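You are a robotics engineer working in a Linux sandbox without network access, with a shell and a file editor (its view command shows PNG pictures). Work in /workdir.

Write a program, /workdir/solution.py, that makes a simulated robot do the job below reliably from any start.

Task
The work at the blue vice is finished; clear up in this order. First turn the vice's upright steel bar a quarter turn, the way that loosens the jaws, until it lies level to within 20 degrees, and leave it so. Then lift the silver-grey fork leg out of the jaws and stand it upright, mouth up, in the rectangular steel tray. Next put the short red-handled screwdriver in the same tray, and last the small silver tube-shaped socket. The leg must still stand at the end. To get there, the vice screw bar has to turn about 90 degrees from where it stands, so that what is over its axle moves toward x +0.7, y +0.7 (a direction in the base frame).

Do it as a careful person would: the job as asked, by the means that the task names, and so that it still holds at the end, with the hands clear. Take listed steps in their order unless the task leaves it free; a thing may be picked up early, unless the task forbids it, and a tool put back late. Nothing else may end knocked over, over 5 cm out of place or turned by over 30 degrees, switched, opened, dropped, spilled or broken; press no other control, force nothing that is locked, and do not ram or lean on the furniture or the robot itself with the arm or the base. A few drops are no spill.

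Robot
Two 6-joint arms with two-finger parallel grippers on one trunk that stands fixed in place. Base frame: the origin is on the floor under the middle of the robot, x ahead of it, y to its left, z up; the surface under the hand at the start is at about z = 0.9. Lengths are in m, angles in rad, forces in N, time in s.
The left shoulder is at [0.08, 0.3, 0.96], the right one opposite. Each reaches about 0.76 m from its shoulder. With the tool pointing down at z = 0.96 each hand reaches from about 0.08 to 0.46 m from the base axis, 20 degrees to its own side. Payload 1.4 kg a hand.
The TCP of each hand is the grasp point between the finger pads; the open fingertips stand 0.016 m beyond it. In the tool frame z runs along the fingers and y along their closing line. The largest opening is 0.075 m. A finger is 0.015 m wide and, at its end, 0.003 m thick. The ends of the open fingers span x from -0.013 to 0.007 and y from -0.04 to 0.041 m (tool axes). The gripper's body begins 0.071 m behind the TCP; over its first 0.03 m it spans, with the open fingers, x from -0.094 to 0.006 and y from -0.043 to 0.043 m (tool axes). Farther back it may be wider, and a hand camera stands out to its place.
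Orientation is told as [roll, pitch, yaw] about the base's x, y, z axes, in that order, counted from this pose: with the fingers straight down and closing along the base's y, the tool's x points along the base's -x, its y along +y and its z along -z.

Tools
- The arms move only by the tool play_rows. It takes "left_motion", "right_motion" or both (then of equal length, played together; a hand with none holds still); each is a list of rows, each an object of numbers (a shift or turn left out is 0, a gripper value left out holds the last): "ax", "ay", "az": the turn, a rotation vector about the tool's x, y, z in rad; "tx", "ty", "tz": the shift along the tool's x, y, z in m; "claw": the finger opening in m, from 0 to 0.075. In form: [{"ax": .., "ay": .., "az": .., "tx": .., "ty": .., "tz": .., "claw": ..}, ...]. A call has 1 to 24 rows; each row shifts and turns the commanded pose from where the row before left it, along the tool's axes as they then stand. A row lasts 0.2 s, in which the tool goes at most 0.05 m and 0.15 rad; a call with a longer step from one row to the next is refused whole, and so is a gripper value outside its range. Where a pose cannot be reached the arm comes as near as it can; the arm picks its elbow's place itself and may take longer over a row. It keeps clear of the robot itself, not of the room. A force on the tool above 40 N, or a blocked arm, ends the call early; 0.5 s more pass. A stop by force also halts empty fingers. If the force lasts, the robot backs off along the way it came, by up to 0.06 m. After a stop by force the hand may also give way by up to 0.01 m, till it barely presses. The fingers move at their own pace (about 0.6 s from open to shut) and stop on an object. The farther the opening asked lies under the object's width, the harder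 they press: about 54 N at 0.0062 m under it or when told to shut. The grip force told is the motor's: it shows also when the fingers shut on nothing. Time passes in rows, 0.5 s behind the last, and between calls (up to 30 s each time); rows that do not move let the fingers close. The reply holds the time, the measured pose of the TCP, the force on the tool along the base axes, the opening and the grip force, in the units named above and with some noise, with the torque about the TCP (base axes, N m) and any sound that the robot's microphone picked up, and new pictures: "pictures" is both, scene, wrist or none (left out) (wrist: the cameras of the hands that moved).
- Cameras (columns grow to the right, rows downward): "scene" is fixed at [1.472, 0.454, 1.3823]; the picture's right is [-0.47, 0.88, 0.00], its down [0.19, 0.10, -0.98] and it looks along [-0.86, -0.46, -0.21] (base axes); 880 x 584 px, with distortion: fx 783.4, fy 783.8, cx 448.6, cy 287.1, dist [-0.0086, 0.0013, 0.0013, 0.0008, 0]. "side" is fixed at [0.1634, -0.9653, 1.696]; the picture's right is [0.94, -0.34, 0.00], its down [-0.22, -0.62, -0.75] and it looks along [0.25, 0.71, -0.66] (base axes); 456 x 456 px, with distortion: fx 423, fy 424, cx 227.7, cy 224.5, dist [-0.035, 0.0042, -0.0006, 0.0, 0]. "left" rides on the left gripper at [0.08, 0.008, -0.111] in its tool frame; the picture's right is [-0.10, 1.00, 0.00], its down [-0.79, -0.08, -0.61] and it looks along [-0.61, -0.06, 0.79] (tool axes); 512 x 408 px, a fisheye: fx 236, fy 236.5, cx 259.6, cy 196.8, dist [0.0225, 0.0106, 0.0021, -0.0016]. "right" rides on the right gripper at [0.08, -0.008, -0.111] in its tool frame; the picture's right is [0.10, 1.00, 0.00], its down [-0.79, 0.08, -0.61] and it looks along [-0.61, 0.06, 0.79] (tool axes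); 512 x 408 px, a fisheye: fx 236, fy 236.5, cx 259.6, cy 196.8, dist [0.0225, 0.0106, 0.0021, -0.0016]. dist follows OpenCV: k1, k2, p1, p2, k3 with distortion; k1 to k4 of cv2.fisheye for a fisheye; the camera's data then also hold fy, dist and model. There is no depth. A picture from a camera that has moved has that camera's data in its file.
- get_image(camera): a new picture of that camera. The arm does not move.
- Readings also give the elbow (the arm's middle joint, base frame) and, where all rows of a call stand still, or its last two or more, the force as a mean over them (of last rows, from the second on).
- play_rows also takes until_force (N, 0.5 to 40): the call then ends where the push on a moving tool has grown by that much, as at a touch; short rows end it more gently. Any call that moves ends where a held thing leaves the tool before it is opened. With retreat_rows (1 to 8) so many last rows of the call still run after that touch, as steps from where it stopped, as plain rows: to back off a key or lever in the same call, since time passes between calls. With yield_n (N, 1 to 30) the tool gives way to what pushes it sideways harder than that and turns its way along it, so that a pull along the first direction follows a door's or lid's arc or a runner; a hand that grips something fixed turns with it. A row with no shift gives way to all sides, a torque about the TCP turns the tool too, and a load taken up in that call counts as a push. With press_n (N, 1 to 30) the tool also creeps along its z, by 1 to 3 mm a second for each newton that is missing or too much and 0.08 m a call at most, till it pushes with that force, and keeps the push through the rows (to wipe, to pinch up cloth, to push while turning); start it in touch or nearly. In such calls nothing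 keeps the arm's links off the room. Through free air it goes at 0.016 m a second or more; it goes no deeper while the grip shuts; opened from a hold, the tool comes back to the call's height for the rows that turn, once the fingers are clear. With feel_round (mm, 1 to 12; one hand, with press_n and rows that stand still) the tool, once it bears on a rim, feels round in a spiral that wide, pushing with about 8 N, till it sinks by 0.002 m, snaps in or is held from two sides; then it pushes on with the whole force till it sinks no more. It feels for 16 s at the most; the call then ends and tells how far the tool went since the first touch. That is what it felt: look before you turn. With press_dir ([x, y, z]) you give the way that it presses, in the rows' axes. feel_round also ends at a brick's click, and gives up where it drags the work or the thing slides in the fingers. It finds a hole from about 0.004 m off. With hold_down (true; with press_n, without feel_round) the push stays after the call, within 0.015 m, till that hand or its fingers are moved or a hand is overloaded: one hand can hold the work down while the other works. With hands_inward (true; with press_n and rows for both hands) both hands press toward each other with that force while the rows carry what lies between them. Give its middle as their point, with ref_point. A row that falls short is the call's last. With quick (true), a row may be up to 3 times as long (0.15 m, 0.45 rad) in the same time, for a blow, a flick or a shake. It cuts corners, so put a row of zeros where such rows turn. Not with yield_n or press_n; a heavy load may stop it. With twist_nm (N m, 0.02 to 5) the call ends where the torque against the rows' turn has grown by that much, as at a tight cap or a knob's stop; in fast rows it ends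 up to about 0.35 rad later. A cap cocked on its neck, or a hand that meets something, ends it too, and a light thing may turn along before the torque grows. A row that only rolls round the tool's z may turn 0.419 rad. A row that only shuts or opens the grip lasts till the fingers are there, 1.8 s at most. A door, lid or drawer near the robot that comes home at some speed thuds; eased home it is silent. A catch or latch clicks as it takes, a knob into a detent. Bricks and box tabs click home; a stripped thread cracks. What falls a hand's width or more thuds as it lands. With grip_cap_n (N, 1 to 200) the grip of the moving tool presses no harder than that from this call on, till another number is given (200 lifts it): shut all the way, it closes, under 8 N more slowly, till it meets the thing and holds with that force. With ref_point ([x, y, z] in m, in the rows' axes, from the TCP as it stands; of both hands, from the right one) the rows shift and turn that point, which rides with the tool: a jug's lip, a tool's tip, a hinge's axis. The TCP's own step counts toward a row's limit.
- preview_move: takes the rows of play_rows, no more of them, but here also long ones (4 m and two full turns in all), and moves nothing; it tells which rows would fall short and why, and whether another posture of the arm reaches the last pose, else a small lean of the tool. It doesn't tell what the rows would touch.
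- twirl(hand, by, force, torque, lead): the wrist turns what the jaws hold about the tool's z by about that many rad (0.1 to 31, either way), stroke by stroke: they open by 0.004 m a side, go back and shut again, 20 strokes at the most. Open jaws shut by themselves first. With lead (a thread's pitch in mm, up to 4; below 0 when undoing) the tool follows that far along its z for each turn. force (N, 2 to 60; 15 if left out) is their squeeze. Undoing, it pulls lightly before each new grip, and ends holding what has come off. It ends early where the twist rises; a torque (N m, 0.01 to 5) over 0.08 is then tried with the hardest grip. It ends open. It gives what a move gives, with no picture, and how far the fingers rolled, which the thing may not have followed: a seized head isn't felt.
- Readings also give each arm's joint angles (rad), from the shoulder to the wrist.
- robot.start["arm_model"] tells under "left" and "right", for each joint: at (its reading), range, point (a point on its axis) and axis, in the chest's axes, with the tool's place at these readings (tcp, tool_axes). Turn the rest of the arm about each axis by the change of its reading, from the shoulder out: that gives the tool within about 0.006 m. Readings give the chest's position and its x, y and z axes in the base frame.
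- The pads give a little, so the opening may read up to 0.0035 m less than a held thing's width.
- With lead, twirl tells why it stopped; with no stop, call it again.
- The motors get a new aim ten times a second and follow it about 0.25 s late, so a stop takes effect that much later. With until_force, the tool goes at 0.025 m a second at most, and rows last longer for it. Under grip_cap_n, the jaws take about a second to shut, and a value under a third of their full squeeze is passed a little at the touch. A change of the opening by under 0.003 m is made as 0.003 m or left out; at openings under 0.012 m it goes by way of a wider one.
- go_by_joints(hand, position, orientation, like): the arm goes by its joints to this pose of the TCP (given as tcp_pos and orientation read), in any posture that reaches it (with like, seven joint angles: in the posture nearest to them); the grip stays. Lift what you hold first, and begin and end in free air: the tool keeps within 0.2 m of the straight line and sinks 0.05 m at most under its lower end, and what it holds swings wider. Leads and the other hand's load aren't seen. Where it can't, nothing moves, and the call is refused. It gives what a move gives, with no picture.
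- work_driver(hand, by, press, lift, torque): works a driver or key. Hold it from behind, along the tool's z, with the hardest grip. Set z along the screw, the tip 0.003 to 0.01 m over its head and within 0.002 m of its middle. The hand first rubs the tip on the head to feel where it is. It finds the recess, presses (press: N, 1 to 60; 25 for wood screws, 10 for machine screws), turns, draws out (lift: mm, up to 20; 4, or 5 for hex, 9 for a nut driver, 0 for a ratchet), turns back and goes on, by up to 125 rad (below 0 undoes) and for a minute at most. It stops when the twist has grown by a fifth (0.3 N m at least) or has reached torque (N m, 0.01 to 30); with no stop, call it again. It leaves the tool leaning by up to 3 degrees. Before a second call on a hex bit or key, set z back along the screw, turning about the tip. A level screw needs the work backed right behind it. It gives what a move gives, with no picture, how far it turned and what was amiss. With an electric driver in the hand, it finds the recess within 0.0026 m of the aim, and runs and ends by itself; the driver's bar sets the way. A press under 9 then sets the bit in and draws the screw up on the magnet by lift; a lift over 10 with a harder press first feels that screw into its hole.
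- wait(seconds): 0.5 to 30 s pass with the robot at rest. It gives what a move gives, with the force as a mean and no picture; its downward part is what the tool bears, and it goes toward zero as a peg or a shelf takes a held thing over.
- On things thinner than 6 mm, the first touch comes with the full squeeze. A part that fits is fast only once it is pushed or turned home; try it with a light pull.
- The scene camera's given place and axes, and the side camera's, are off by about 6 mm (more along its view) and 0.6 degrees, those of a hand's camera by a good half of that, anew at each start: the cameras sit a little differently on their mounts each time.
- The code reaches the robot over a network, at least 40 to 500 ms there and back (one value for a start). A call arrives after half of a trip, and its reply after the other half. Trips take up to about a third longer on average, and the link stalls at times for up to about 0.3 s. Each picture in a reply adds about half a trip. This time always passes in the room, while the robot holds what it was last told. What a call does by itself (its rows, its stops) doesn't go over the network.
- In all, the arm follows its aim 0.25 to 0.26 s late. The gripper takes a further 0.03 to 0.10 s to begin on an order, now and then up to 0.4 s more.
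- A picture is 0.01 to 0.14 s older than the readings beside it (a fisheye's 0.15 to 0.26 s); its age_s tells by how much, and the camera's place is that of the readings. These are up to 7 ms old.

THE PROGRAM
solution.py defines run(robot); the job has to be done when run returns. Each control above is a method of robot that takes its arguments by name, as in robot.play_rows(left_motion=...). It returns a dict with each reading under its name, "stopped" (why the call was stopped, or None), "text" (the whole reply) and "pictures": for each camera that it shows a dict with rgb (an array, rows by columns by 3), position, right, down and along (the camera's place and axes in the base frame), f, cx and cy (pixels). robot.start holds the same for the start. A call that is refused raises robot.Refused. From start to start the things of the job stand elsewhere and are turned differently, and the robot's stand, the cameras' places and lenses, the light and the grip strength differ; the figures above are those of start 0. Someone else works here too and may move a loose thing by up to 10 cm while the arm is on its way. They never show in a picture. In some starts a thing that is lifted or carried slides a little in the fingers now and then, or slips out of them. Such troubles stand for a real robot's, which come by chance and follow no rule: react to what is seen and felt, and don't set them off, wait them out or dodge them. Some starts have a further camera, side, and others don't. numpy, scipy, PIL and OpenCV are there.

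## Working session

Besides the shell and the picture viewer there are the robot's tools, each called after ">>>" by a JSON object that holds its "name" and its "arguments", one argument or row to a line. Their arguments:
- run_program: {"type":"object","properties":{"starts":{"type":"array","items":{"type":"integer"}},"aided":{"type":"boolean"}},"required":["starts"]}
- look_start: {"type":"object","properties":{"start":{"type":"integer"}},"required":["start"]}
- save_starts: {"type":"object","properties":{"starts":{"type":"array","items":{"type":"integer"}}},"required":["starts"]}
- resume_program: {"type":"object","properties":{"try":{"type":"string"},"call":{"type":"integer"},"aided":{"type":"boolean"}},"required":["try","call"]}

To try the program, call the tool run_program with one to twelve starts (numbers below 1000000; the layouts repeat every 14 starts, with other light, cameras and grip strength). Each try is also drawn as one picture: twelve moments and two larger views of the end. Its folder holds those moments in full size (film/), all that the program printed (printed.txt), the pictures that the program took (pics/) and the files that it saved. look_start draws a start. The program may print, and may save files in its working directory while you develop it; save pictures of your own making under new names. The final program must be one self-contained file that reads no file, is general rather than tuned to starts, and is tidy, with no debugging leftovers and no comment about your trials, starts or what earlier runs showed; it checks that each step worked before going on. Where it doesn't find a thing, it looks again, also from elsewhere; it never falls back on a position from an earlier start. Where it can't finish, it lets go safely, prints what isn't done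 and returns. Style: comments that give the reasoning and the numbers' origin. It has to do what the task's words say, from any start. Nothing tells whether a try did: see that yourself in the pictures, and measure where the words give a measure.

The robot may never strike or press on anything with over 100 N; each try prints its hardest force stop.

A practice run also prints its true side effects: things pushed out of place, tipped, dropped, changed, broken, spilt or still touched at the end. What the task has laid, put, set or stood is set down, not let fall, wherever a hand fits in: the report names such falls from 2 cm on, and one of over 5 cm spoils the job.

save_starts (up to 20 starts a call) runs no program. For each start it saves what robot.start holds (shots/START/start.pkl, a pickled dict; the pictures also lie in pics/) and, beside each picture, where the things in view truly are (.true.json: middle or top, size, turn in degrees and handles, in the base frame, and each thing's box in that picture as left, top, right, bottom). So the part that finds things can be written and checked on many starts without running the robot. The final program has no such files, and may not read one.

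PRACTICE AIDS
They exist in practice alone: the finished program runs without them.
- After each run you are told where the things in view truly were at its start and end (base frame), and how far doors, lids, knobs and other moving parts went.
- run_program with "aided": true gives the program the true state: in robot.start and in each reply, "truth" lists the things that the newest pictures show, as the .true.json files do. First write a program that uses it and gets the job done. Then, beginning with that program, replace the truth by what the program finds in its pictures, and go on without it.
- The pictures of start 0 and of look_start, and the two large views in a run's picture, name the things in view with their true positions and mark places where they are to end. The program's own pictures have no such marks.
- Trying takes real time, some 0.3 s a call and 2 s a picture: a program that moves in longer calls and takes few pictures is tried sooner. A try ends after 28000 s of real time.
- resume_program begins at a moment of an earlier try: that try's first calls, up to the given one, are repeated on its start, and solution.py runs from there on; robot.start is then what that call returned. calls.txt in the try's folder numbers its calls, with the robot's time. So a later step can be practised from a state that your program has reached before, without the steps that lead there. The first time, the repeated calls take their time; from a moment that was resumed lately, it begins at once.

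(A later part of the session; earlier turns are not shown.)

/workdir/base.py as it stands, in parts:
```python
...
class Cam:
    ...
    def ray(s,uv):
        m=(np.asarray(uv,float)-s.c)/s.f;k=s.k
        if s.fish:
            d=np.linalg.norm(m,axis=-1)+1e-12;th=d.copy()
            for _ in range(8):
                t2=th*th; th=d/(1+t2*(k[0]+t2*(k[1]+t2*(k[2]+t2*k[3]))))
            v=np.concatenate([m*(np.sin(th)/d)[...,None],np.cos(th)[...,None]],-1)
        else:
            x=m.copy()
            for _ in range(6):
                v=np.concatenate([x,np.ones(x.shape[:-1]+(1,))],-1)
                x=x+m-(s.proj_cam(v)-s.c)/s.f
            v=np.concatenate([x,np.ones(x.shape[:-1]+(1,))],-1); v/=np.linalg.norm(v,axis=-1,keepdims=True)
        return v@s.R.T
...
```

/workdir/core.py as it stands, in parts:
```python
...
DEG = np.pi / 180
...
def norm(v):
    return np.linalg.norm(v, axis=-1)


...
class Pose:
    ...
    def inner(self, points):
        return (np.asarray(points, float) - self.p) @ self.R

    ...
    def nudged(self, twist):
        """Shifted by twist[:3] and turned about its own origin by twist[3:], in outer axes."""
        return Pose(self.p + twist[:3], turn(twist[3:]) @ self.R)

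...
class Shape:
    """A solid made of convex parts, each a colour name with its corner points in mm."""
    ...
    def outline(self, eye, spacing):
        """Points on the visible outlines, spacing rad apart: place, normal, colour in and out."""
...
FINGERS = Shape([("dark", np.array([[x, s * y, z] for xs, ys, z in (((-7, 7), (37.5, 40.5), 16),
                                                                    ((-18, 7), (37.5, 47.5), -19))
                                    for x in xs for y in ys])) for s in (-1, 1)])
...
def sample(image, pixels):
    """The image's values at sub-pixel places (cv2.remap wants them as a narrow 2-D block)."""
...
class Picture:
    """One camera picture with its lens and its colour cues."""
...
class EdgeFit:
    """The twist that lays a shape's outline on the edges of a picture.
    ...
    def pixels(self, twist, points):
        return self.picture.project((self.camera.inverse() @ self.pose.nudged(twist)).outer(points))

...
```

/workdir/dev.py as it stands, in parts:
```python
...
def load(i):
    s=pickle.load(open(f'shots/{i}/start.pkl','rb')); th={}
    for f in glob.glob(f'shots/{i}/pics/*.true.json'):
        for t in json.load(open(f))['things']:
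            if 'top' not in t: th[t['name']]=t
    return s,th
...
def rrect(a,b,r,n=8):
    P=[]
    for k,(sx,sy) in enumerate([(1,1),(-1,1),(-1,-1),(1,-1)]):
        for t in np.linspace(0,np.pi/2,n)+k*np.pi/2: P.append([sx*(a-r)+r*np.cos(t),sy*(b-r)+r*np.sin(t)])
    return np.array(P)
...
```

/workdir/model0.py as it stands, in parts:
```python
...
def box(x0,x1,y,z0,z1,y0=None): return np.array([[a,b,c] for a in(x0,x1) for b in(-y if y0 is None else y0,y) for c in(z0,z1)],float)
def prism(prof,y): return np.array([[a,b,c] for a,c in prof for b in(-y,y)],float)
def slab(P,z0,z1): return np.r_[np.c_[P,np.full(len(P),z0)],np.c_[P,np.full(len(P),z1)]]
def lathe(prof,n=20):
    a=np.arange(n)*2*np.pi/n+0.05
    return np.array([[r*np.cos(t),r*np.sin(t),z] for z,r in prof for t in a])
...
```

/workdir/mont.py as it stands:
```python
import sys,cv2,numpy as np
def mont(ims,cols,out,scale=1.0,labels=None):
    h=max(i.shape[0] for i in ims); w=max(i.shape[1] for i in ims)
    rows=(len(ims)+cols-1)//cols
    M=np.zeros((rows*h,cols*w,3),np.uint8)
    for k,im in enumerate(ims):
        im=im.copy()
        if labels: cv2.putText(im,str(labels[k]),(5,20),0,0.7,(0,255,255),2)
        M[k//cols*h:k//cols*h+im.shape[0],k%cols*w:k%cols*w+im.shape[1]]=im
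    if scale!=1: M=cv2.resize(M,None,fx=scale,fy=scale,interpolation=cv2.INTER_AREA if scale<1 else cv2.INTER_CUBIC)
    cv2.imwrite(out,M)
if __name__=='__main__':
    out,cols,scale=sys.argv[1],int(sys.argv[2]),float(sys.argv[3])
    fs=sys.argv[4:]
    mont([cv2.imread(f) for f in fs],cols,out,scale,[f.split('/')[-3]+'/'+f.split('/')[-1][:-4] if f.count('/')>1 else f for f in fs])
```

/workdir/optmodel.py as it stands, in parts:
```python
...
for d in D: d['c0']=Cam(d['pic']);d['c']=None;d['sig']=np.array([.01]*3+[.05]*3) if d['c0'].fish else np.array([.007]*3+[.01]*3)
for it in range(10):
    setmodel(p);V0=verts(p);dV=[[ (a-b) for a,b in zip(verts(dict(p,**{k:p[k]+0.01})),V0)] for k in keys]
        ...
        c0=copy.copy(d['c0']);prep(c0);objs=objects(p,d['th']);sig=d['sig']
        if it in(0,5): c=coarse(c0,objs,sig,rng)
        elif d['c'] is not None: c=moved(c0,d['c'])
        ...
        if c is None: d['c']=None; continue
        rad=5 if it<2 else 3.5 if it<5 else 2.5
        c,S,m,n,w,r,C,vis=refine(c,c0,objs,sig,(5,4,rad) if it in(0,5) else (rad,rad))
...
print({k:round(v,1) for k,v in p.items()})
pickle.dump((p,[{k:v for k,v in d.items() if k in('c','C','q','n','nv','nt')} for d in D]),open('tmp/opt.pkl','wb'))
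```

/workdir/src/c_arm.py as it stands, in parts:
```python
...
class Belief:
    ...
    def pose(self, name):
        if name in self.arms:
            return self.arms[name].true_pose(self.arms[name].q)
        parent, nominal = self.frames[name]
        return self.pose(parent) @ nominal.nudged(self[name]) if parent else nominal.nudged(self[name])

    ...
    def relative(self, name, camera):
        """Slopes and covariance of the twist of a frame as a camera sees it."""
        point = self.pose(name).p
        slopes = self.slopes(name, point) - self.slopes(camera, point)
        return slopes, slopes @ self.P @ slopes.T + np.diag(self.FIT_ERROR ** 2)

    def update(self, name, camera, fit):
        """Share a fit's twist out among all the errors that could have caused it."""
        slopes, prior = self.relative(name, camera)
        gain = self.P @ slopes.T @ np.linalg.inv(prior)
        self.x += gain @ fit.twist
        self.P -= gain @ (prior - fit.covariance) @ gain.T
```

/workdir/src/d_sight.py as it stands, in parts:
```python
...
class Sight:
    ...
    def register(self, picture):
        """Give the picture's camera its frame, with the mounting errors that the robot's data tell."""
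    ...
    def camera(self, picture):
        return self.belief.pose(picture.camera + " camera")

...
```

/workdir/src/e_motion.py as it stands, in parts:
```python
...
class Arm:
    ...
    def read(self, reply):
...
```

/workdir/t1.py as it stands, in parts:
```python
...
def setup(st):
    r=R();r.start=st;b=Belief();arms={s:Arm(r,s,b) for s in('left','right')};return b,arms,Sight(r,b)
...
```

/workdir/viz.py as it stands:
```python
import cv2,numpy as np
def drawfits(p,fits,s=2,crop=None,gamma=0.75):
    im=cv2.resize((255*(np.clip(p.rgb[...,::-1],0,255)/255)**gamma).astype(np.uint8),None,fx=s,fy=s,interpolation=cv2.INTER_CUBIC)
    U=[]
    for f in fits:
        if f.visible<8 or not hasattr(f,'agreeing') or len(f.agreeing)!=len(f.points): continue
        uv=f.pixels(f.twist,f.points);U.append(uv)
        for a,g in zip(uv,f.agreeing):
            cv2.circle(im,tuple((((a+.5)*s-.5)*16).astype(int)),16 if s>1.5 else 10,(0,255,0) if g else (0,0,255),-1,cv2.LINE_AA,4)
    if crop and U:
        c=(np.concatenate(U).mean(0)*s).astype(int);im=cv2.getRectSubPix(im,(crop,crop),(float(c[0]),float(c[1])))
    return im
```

View /workdir/tmp/a.png

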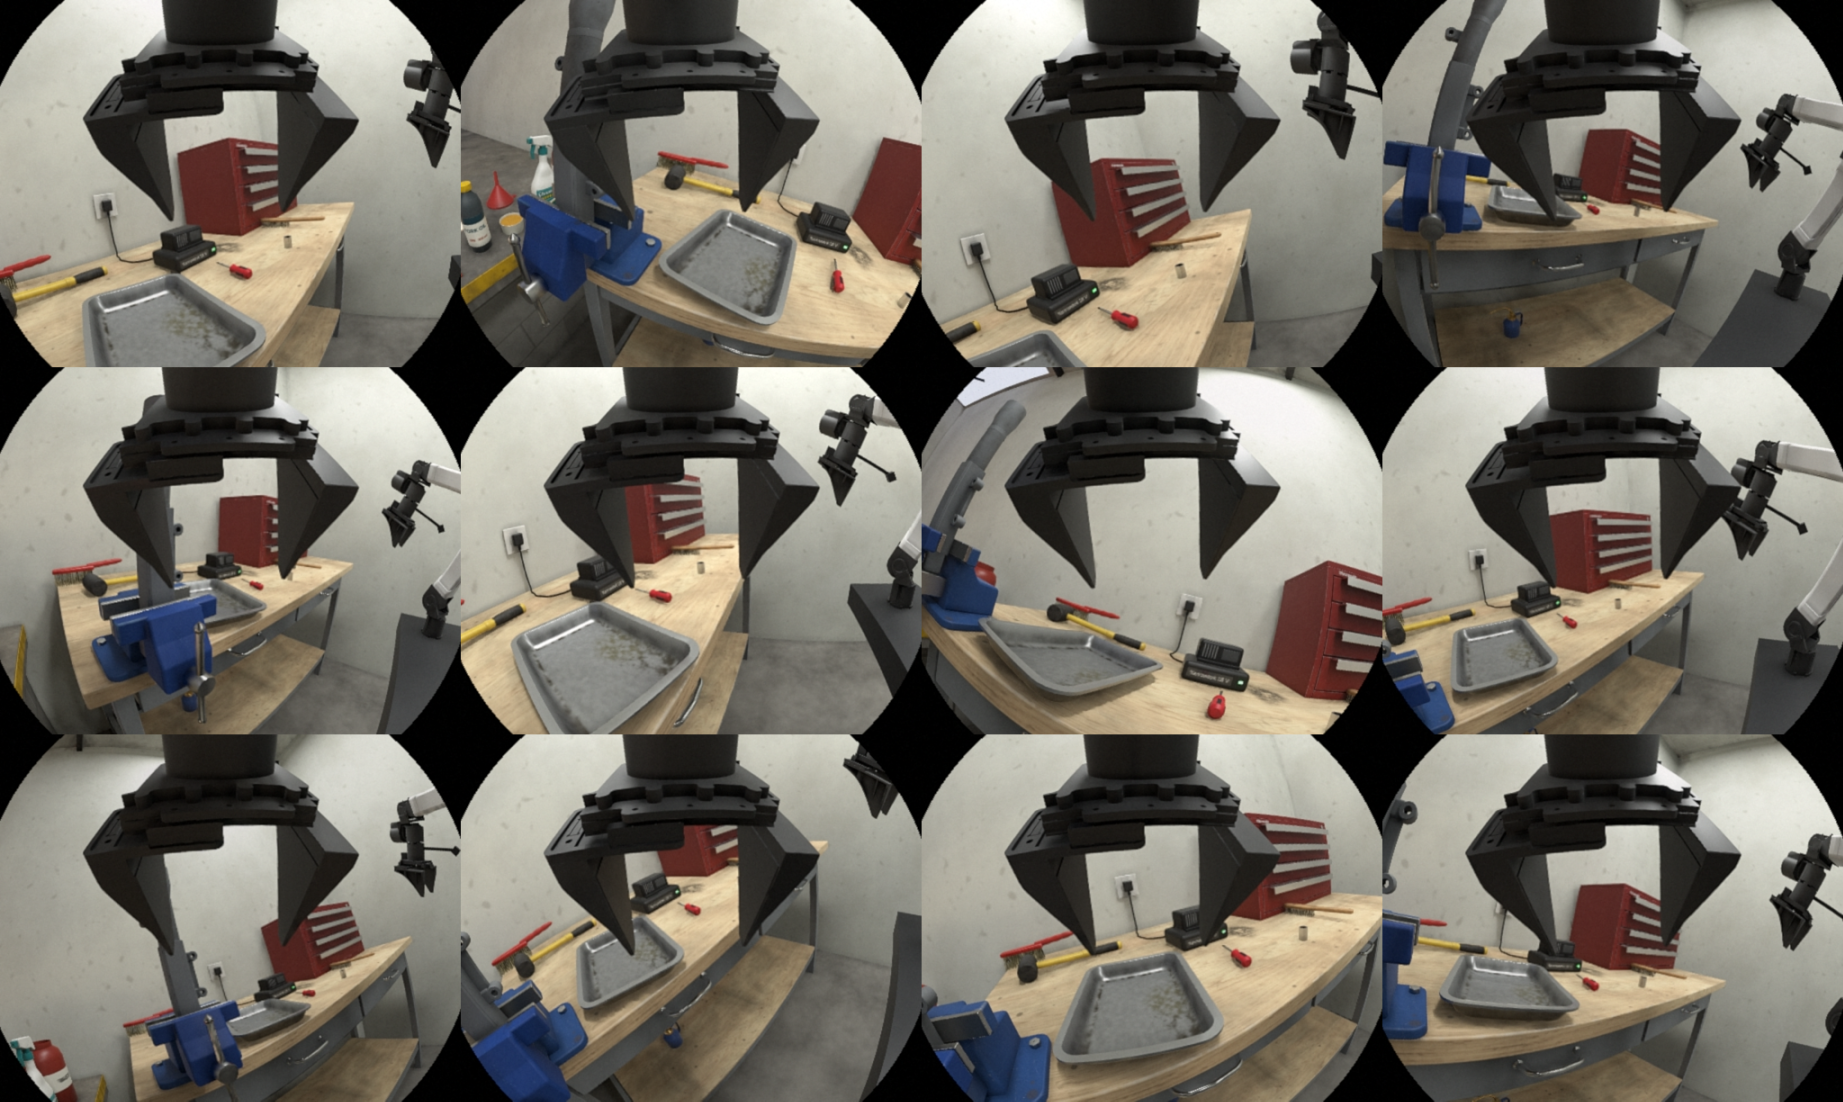

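```bash
cd /workdir && cat > optmodel2.py <<'E'
import model0,fit0,itertools
from fit0 import *
def bev(P,r):
    d=np.array([v for v in itertools.product((-1,0,1),repeat=3) if np.abs(v).sum() in(1,2)],float);d/=np.linalg.norm(d,axis=1)[:,None]
    return (P[:,None]+r*d).reshape(-1,3)
def vice_parts(p):
    g=type('g',(),p)
    base=rrect((g.bx1-g.bx0)/2,g.by,g.br,4)+[(g.bx1+g.bx0)/2,0]
    parts=[('blue',slab(base,0,g.bz)),('blue',bev(box(g.fx0,g.fx1,g.fy,g.bz,g.fz),g.r1)),
      ('blue',bev(prism([(g.fx0,g.fz),(g.fx2,g.fz),(g.fx3,g.top2),(g.fx0,g.top2)],g.fy),g.r1)),
      ('blue',box(g.pj,g.jx,g.jy,g.jz,g.top)),('blue',box(-g.jx,-g.pj,g.jy,g.jz,g.top)),
      ('steel',box(18.75,g.pj,g.py,g.pz,g.ptop)),('steel',box(-g.pj,-18.75,g.py,g.pz,g.ptop)),
      ('blue',bev(prism([(-g.mx0,g.mz0),(-g.mx1,g.mz0),(-g.mx1,g.mz1),(-g.mx3,g.top3),(-g.mx0,g.top3)],g.my),g.r2)),
      ('steel',box(-g.mx0,g.fx0,g.sy,g.sz,62)),
      ('bar',lathe([(-g.hx,g.hr),(-g.mx1,g.hr)])[:,[2,0,1]]+[0,0,g.barz]),
      ('bar',lathe([(-g.bl+10,g.rr),(g.bl-10,g.rr)],12)+[-g.barx,0,g.barz])]
    for s in(1,-1): parts.append(('bar',lathe([(s*(g.bl-12),g.rr),(s*(g.bl-8),g.kr),(s*g.bl,1)],12)+[-g.barx,0,g.barz]))
    return parts
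fit0.vice_parts=vice_parts
src=open('optmodel.py').read().split('\n',3)[3].replace('tmp/opt.pkl','tmp/opt2.pkl').replace('range(10)','range(8)').replace('it in(0,5)','it==0').replace('5 if it<2 else 3.5 if it<5 else 2.5','3.5 if it<4 else 2.5')
p=pickle.load(open('tmp/opt.pkl','rb'))[0];fixed={'tx','ty','barx','barz','mr','ltop','mx2','mz2'}
p.update(r1=6,r2=5,fx0=35,fx1=129,fy=33,fz=64,fx2=72,fx3=49,top2=117,top3=118,mx0=32,mx1=69,mz0=35,mx3=46,my=31,py=70.6,pz=99,ptop=124)
exec(src)
E
time python optmodel2.py
```

```text
0 196 0.805 4.4
1 197 0.829 1.04
2 196 0.83 0.93
3 196 0.833 0.93
4 196 0.839 0.84
5 196 0.839 0.39
6 196 0.839 0.28
7 196 0.839 0.15
{'bx0': 13.2, 'bx1': 140.3, 'by': 83.8, 'br': 18.5, 'bz': 13.1, 'fx0': 36.5, 'fx1': 128.4, 'fy': 34.1, 'fz': 63.7, 'fx2': 72.0, 'fx3': 49.6, 'top': 123.7, 'jx': 43.9, 'jy': 70.6, 'jz': 98.0, 'pj': 26.7, 'mx0': 29.9, 'mx1': 70.7, 'mz0': 33.2, 'mz1': 64.6, 'mx2': 62.0, 'mz2': 95.0, 'mx3': 48.5, 'my': 32.9, 'sy': 21.6, 'sz': 28.2, 'hr': 14.5, 'hx': 103.9, 'rr': 4.7, 'kr': 6.2, 'bl': 82.5, 'barx': 93, 'barz': 46, 'lx': 19.4, 'ly': 19.4, 'lc': 4.3, 'lz': 243.0, 'tr': 19.1, 'tz': 326.4, 'tz2': 352.9, 'mr': 24.5, 'ltop': 386, 'ugz': 289.1, 'ugy': 28.7, 'ugr': 7.9, 'g1': 154.6, 'g2': 216.9, 'gy': 37.8, 'gr': 5.3, 'gw': 33.9, 'tx': 102.5, 'ty': 140.5, 'trad': 35.2, 'trz': 30.8, 'r1': 7.0, 'r2': 4.0, 'top2': 119.2, 'top3': 121.7, 'py': 71.1, 'pz': 101.3, 'ptop': 123.8}
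real	1m6.089s
user	2m9.078s
sys	0m1.002s
```

```bash
cd /workdir && cat > t4.py <<'E'
from t1 import *
from viz import *
ims=[];T={'left':[],'right':[]}
data=[]
for i in (1,3,0,9,12,6):
    st,L=pickle.load(open(f'runs/003_start{i}/log.pkl','rb'))
    for l in L[::4]: data.append((i,st,l['cam'],l['pic'],l['read']))
for i in range(20):
    st,th=dev.load(i)
    for c in T: data.append((i,st,c,st['pictures'][c],st))
for k,(i,st,cam,pic,rd) in enumerate(data):
    b,arms,s=setup(st);arms[cam].read(rd);p=s.register(Picture(cam,pic))
    f=EdgeFit(p,s.camera(p),FINGERS,b.pose(cam),b.relative(cam,cam+' camera')[1],lambda X:np.zeros(len(X),bool))
    b.update(cam,cam+' camera',f);e=b[cam+' camera']
    if k<42: print(i,cam,'%.2f'%f.share,e[:3]*1000,e[3:]/DEG)
    else: T[cam].append(np.r_[f.share*100,e[:3]*1000,e[3:]/DEG])
    if k in(0,5,12,44,47,50): ims.append(drawfits(p,[f],3,600))
for c in T: print(c,np.mean(T[c],0),np.std(T[c],0),np.array(T[c])[:,0])
mont(ims,3,'tmp/a.png')
E
python t4.py
```

```text
1 right 0.46 [ 1.  -0.4  3.9] [-0.   0.1  0. ]
1 right 0.41 [1.1 0.5 3.3] [-0.1  0.1  0. ]
1 right 0.38 [ 0.4 -0.7  3.7] [-0.  0.  0.]
1 right 0.33 [ 1.2 -0.7  3.1] [ 0.1  0.1 -0. ]
1 left 0.32 [-0.4  2.3  1.3] [-0.1 -0.  -0. ]
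1 left 0.45 [-2.1  1.   2.7] [-0.  -0.1 -0. ]
1 left 0.37 [-0.7  1.5  1.2] [ 0.  -0.  -0.1]
3 right 0.35 [ 1.7 -0.3  1.7] [-0.   0.1  0. ]
3 right 0.18 [-8.2  4.4 -1.2] [-0.1 -0.3 -0.1]
3 right 0.40 [0.2 0.5 4.1] [-0.1  0.1  0. ]
3 right 0.31 [2.4 0.4 2.6] [ 0.1  0.1 -0.1]
3 left 0.39 [-1.9  5.6  3. ] [-0.2 -0.  -0.2]
3 left 0.33 [-2.7  4.4  1.8] [-0.2 -0.1 -0.1]
3 left 0.45 [1.8 6.9 3.1] [-0.1  0.1 -0.3]
0 right 0.47 [ 1.6 -1.7  3.5] [0.  0.1 0. ]
0 right 0.47 [ 2.1 -2.2  3.9] [-0.   0.1  0.1]
0 right 0.48 [ 1.6 -1.2  3.2] [-0.1  0.1  0.1]
0 right 0.34 [ 1.  -1.6  3. ] [ 0.1  0.1 -0.1]
0 left 0.49 [-1.7 -6.   1.7] [ 0.2 -0.1  0.2]
0 left 0.38 [-0.3 -4.6  1.2] [ 0.1 -0.   0.2]
0 left 0.44 [-1.1 -5.2  1.4] [ 0.2 -0.   0.2]
9 right 0.31 [ 6.2 -0.9 -1.1] [ 0.   0.2 -0. ]
9 right 0.42 [ 6.2  0.3 -2.4] [-0.1  0.1  0. ]
9 right 0.48 [ 6.  -0.8 -2.7] [-0.   0.1  0. ]
9 right 0.36 [ 5.7  0.1 -2.4] [-0.1  0.1  0. ]
9 left 0.39 [2.8 6.  1.2] [-0.1  0.1 -0.2]
9 left 0.51 [4.9 5.9 0.2] [-0.   0.1 -0.3]
9 left 0.48 [4.2 6.1 0.9] [-0.1  0.1 -0.3]
12 right 0.45 [ 0.8 -0.4  5.7] [0.  0.1 0. ]
12 right 0.47 [ 1.  -0.4  5.9] [ 0.   0.1 -0. ]
12 right 0.44 [ 0.9 -0.4  5.9] [ 0.   0.1 -0. ]
12 right 0.41 [ 0.  -0.4  5.3] [-0.   0.1  0. ]
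12 left 0.37 [-0.7  3.   0.2] [-0.  -0.  -0.1]
12 left 0.47 [-1.5  2.2  1.3] [-0.1 -0.  -0.1]
12 left 0.49 [-0.6  2.9  0.4] [-0.1 -0.  -0. ]
6 right 0.44 [ 0.9 -0.7  1.8] [-0.1  0.   0.1]
6 right 0.47 [-0.7 -1.5  1.3] [-0.1 -0.   0.1]
6 right 0.45 [-0.3 -1.2  1.9] [-0.1  0.   0.1]
6 right 0.31 [-0.2 -1.2  1.1] [ 0.1  0.  -0. ]
6 left 0.42 [-0.5  1.2  7.3] [-0.   0.1 -0.1]
6 left 0.36 [-2.9  0.5  6.7] [-0.   0.1  0. ]
6 left 0.32 [-0.8  1.3  2.8] [ 0.1  0.  -0.1]
left [29.4 -0.5  0.3  0.6 -0.  -0.   0. ] [3.6 2.4 2.6 2.4 0.1 0.1 0.1] [35.2 33.3 28.9 30.9 26.6 31.6 21.9 26.1 30.8 21.3 31.6 26.1 27.4 29.2 31.1 29.2 30.1 35.8 29.  31.2]
right [43.   0.7 -0.3  1.3 -0.1  0.   0. ] [3.6 2.5 1.  3.1 0.1 0.1 0.1] [37.6 41.5 43.8 46.9 38.7 44.  41.5 41.9 49.5 42.7 38.5 46.2 42.7 46.7 34.4 46.7 46.7 41.2 45.6 42.7]
```

View /workdir/tmp/a.png

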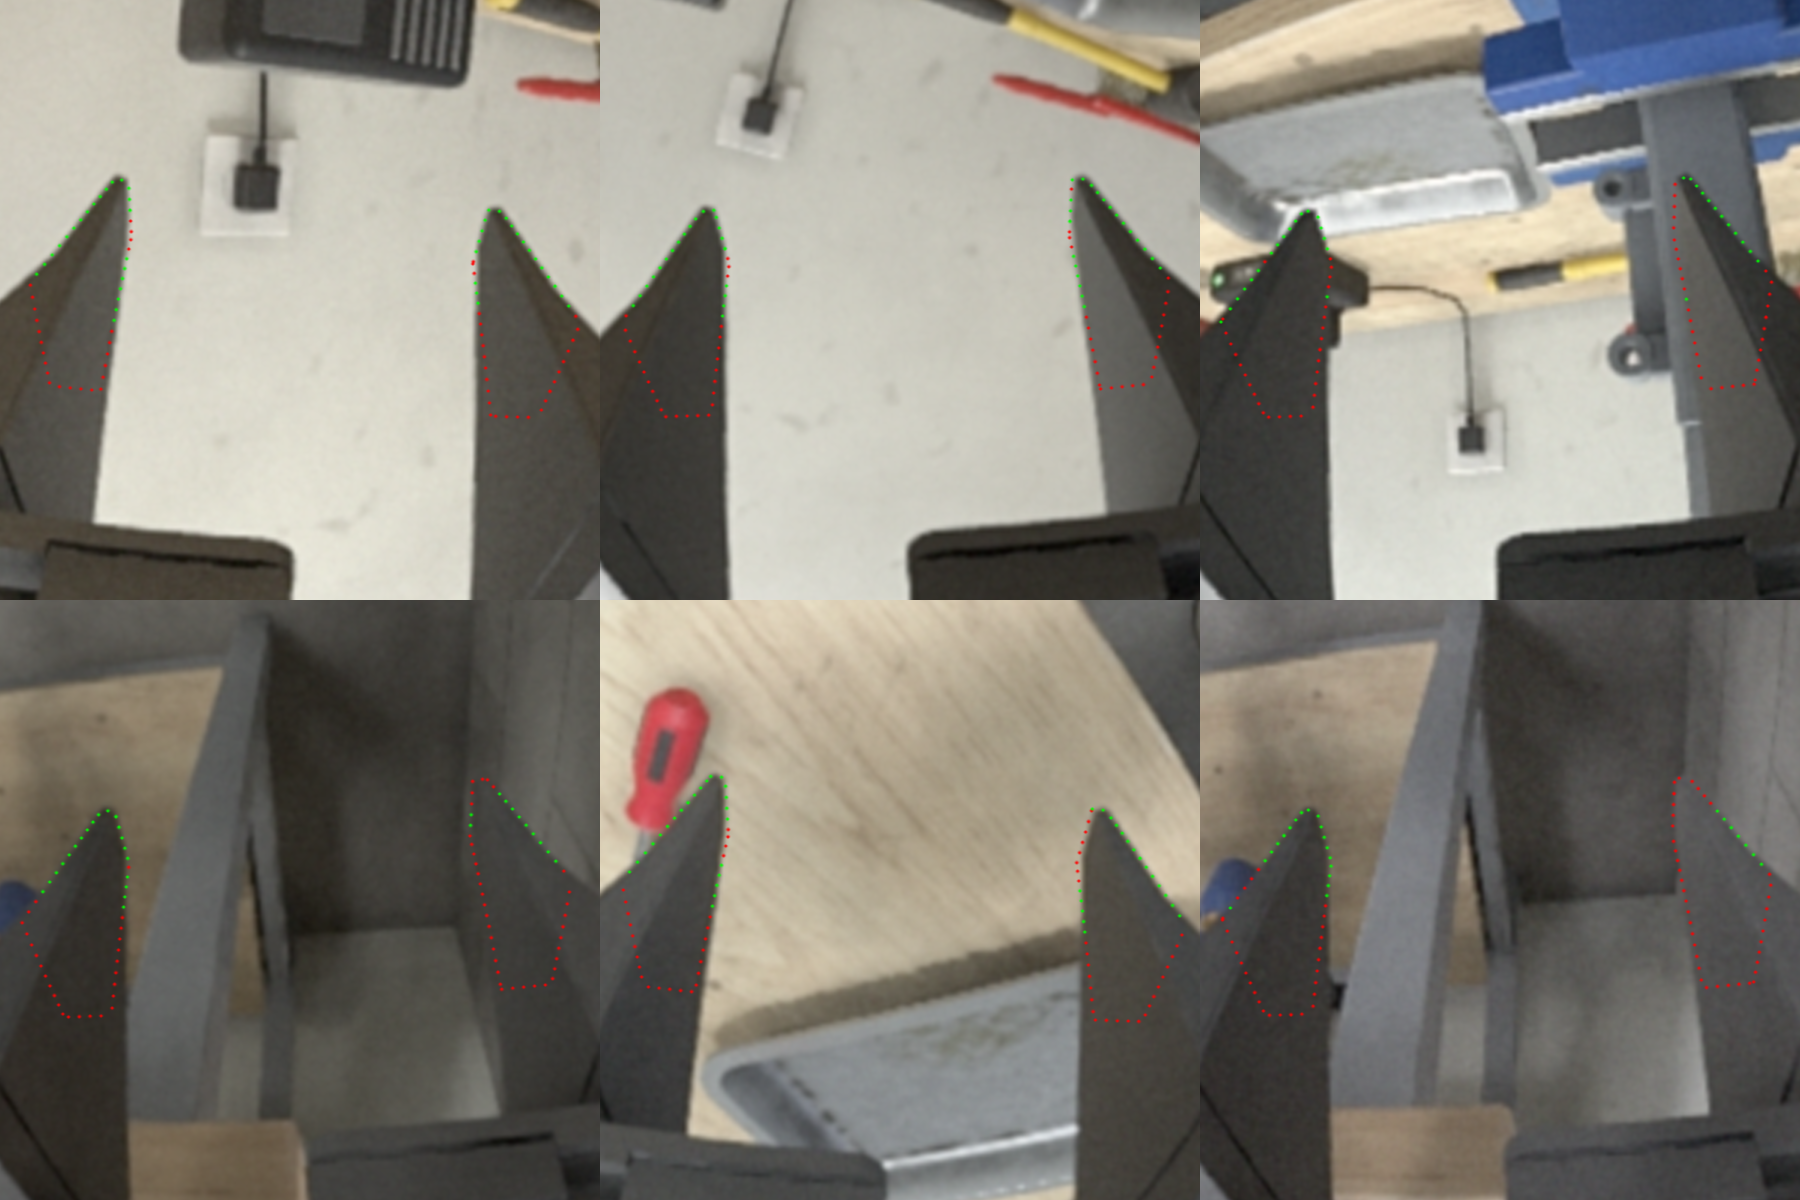

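```bash
cd /workdir && cat > t5.py <<'E'
from t1 import *
from viz import *
from scipy.optimize import minimize
data=[]
for i in (1,3,0,9,12,6):
    st,L=pickle.load(open(f'runs/003_start{i}/log.pkl','rb'))
    for l in L[::2]: data.append((i,st,l['cam'],l['pic'],l['read']))
def shape(v):
    secs=[((-v[0],7),(37.5,v[1]),16),((-v[2],7),(37.5,v[3]),-8),((-v[4],7),(37.5,v[5]),-35)]
    return Shape([("dark",np.array([[x,s*y,z] for xs,ys,z in pair for x in xs for y in ys])) for s in(-1,1) for pair in (secs[:2],secs[1:])])
v=np.array([7,40.5,16,45.5,40,56.])
S=[]
for i,st,cam,pic,rd in data:
    b,arms,s=setup(st);arms[cam].read(rd);p=s.register(Picture(cam,pic));S.append((i,cam,p,s.camera(p),b.pose(cam),b.relative(cam,cam+' camera')[1]))
for it in range(3):
    F=[EdgeFit(p,c,shape(v),h,pr,lambda X,h=h:h.inner(X)[:,2]<-0.03) for i,cam,p,c,h,pr in S]
    print(v,np.mean([f.share for f in F])*100,np.mean([f.twist[:3]@f.pose.R for f in F],0)*1000)
    G=sorted(F,key=lambda f:-f.share)[:16];sd=[]
    for f in G:
        l=f.picture.rgb.mean(2);th=(np.median(sample(l,f.at-3*f.across))+np.median(sample(l,f.at+3*f.across)))/2
        m=(cv2.resize(l,None,fx=4,fy=4,interpolation=cv2.INTER_CUBIC)>th).astype(np.uint8);sd.append((cv2.distanceTransform(m,2,5)-cv2.distanceTransform(1-m,2,5))/4)
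    def cost(v):
        sh=shape(v);c=0
        for f,d in zip(G,sd):
            X=sh.outline(f.pose.nudged(f.twist).inner(f.camera.p),2/236)[0];X=X[X[:,2]>-.03]
            c+=np.minimum(np.abs(sample(d,(f.pixels(f.twist,X)+.5)*4-.5)),2).mean()
        return c/len(G)
    r=minimize(cost,v,method='Powell',options=dict(maxfev=250,xtol=.05,ftol=.01),bounds=[(4,14),(39,43),(8,30),(42,50),(20,70),(46,65)]);v=r.x;print(r.fun)
F=[EdgeFit(p,c,shape(v),h,pr,lambda X,h=h:h.inner(X)[:,2]<-0.03) for i,cam,p,c,h,pr in S]
print(v,np.mean([f.share for f in F])*100)
for k in range(0,len(F),7): print(S[k][:2],[('%.2f'%f.share,(f.twist[:3]@f.pose.R*1000).round(1).tolist()) for f in F[k:k+5]])
mont([drawfits(f.picture,[f],3,600) for f in F[:60:10]],3,'tmp/a.png')
E
time python t5.py
```

```text
[ 7.  40.5 16.  45.5 40.  56. ] 70.06149161394019 [-1.8 -0.8 -1.8]
0.6480084
[ 4.  41.5 18.9 45.6 38.5 56.5] 81.62312363886315 [-1.9 -0.8 -2.6]
0.5734795
[ 4.2 41.7 20.2 46.  38.6 56.8] 83.52316092207488 [-2.  -0.8 -3.4]
0.5953858
[ 4.  42.  21.3 46.3 38.4 57.3] 83.1344816546479
(1, 'right') [('0.95', [-2.3, 0.2, -5.8]), ('0.97', [-2.5, 0.2, -6.0]), ('0.96', [-2.3, -1.0, -5.2]), ('0.97', [-2.2, 0.1, -5.3]), ('0.84', [-1.7, 0.3, -5.7])]
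(1, 'left') [('0.90', [-1.0, -2.0, -2.7]), ('0.77', [-0.5, -2.4, -2.9]), ('0.86', [-0.6, -1.9, -2.5]), ('0.97', [1.4, -1.0, -4.8]), ('0.73', [-0.9, -2.3, -2.6])]
(3, 'right') [('0.83', [-2.0, -0.1, -7.3]), ('0.85', [-2.0, -0.3, -7.5]), ('0.54', [-4.8, -1.0, -7.4]), ('0.95', [-2.5, -0.0, -7.6]), ('0.94', [-0.9, -0.9, -7.4])]
(3, 'left') [('0.79', [1.6, -5.4, -3.3]), ('0.77', [0.6, -6.5, -3.3]), ('0.89', [-4.1, -4.0, -5.6]), ('0.61', [1.5, -5.0, -2.0]), ('0.91', [1.9, -5.0, -3.7])]
(0, 'right') [('0.90', [-2.8, 1.6, -5.3]), ('0.76', [-2.3, 1.0, -5.2]), ('0.97', [-3.3, 2.2, -5.7]), ('0.53', [-3.5, 2.6, -3.7]), ('0.79', [-2.9, 1.2, -5.1])]
(0, 'left') [('0.94', [-1.2, 5.8, -2.5]), ('0.99', [0.5, 6.8, -2.5]), ('0.27', [-6.9, -0.7, 0.1]), ('0.78', [-1.0, 5.2, -2.2]), ('0.92', [-1.4, 4.7, -2.5])]
(9, 'right') [('0.73', [-8.3, 0.8, 1.2]), ('0.92', [-8.0, -0.6, 2.1]), ('0.89', [-8.0, -0.7, 2.1]), ('0.97', [-7.9, -0.5, 2.3]), ('0.97', [-7.7, 0.6, 2.2])]
(9, 'left') [('0.86', [-5.2, -6.5, -2.1]), ('0.71', [-4.7, -7.0, -0.9]), ('0.77', [-5.5, -6.7, -2.5]), ('0.75', [-6.2, -6.1, -1.7]), ('0.75', [-5.5, -5.8, -1.3])]
(12, 'right') [('0.94', [-2.2, 0.3, -7.3]), ('0.56', [-2.8, 0.1, -5.9]), ('0.89', [-2.5, 0.2, -7.4]), ('0.77', [-2.0, 0.9, -7.5]), ('0.91', [-2.2, 0.2, -8.3])]
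(12, 'left') [('0.73', [-1.0, -2.5, -0.8]), ('0.64', [0.0, -3.1, -2.1]), ('0.59', [-5.5, -0.8, -4.9]), ('0.85', [0.4, -2.3, -1.6]), ('0.93', [0.5, -2.9, -1.8])]
(6, 'right') [('0.96', [-1.7, 0.5, -3.6]), ('0.93', [-0.5, 0.5, -3.5]), ('0.97', [-0.2, 1.2, -2.3]), ('0.77', [-1.1, 0.1, -2.5]), ('0.94', [-0.6, 1.1, -3.6])]
(6, 'left') [('0.81', [0.9, -1.3, -8.8]), ('0.88', [-0.6, -1.2, -9.0]), ('0.78', [-0.3, -1.1, -8.8]), ('0.78', [1.9, -0.3, -8.8]), ('0.84', [0.8, -0.9, -9.2])]
real	0m22.532s
user	0m21.928s
sys	0m0.832s
```

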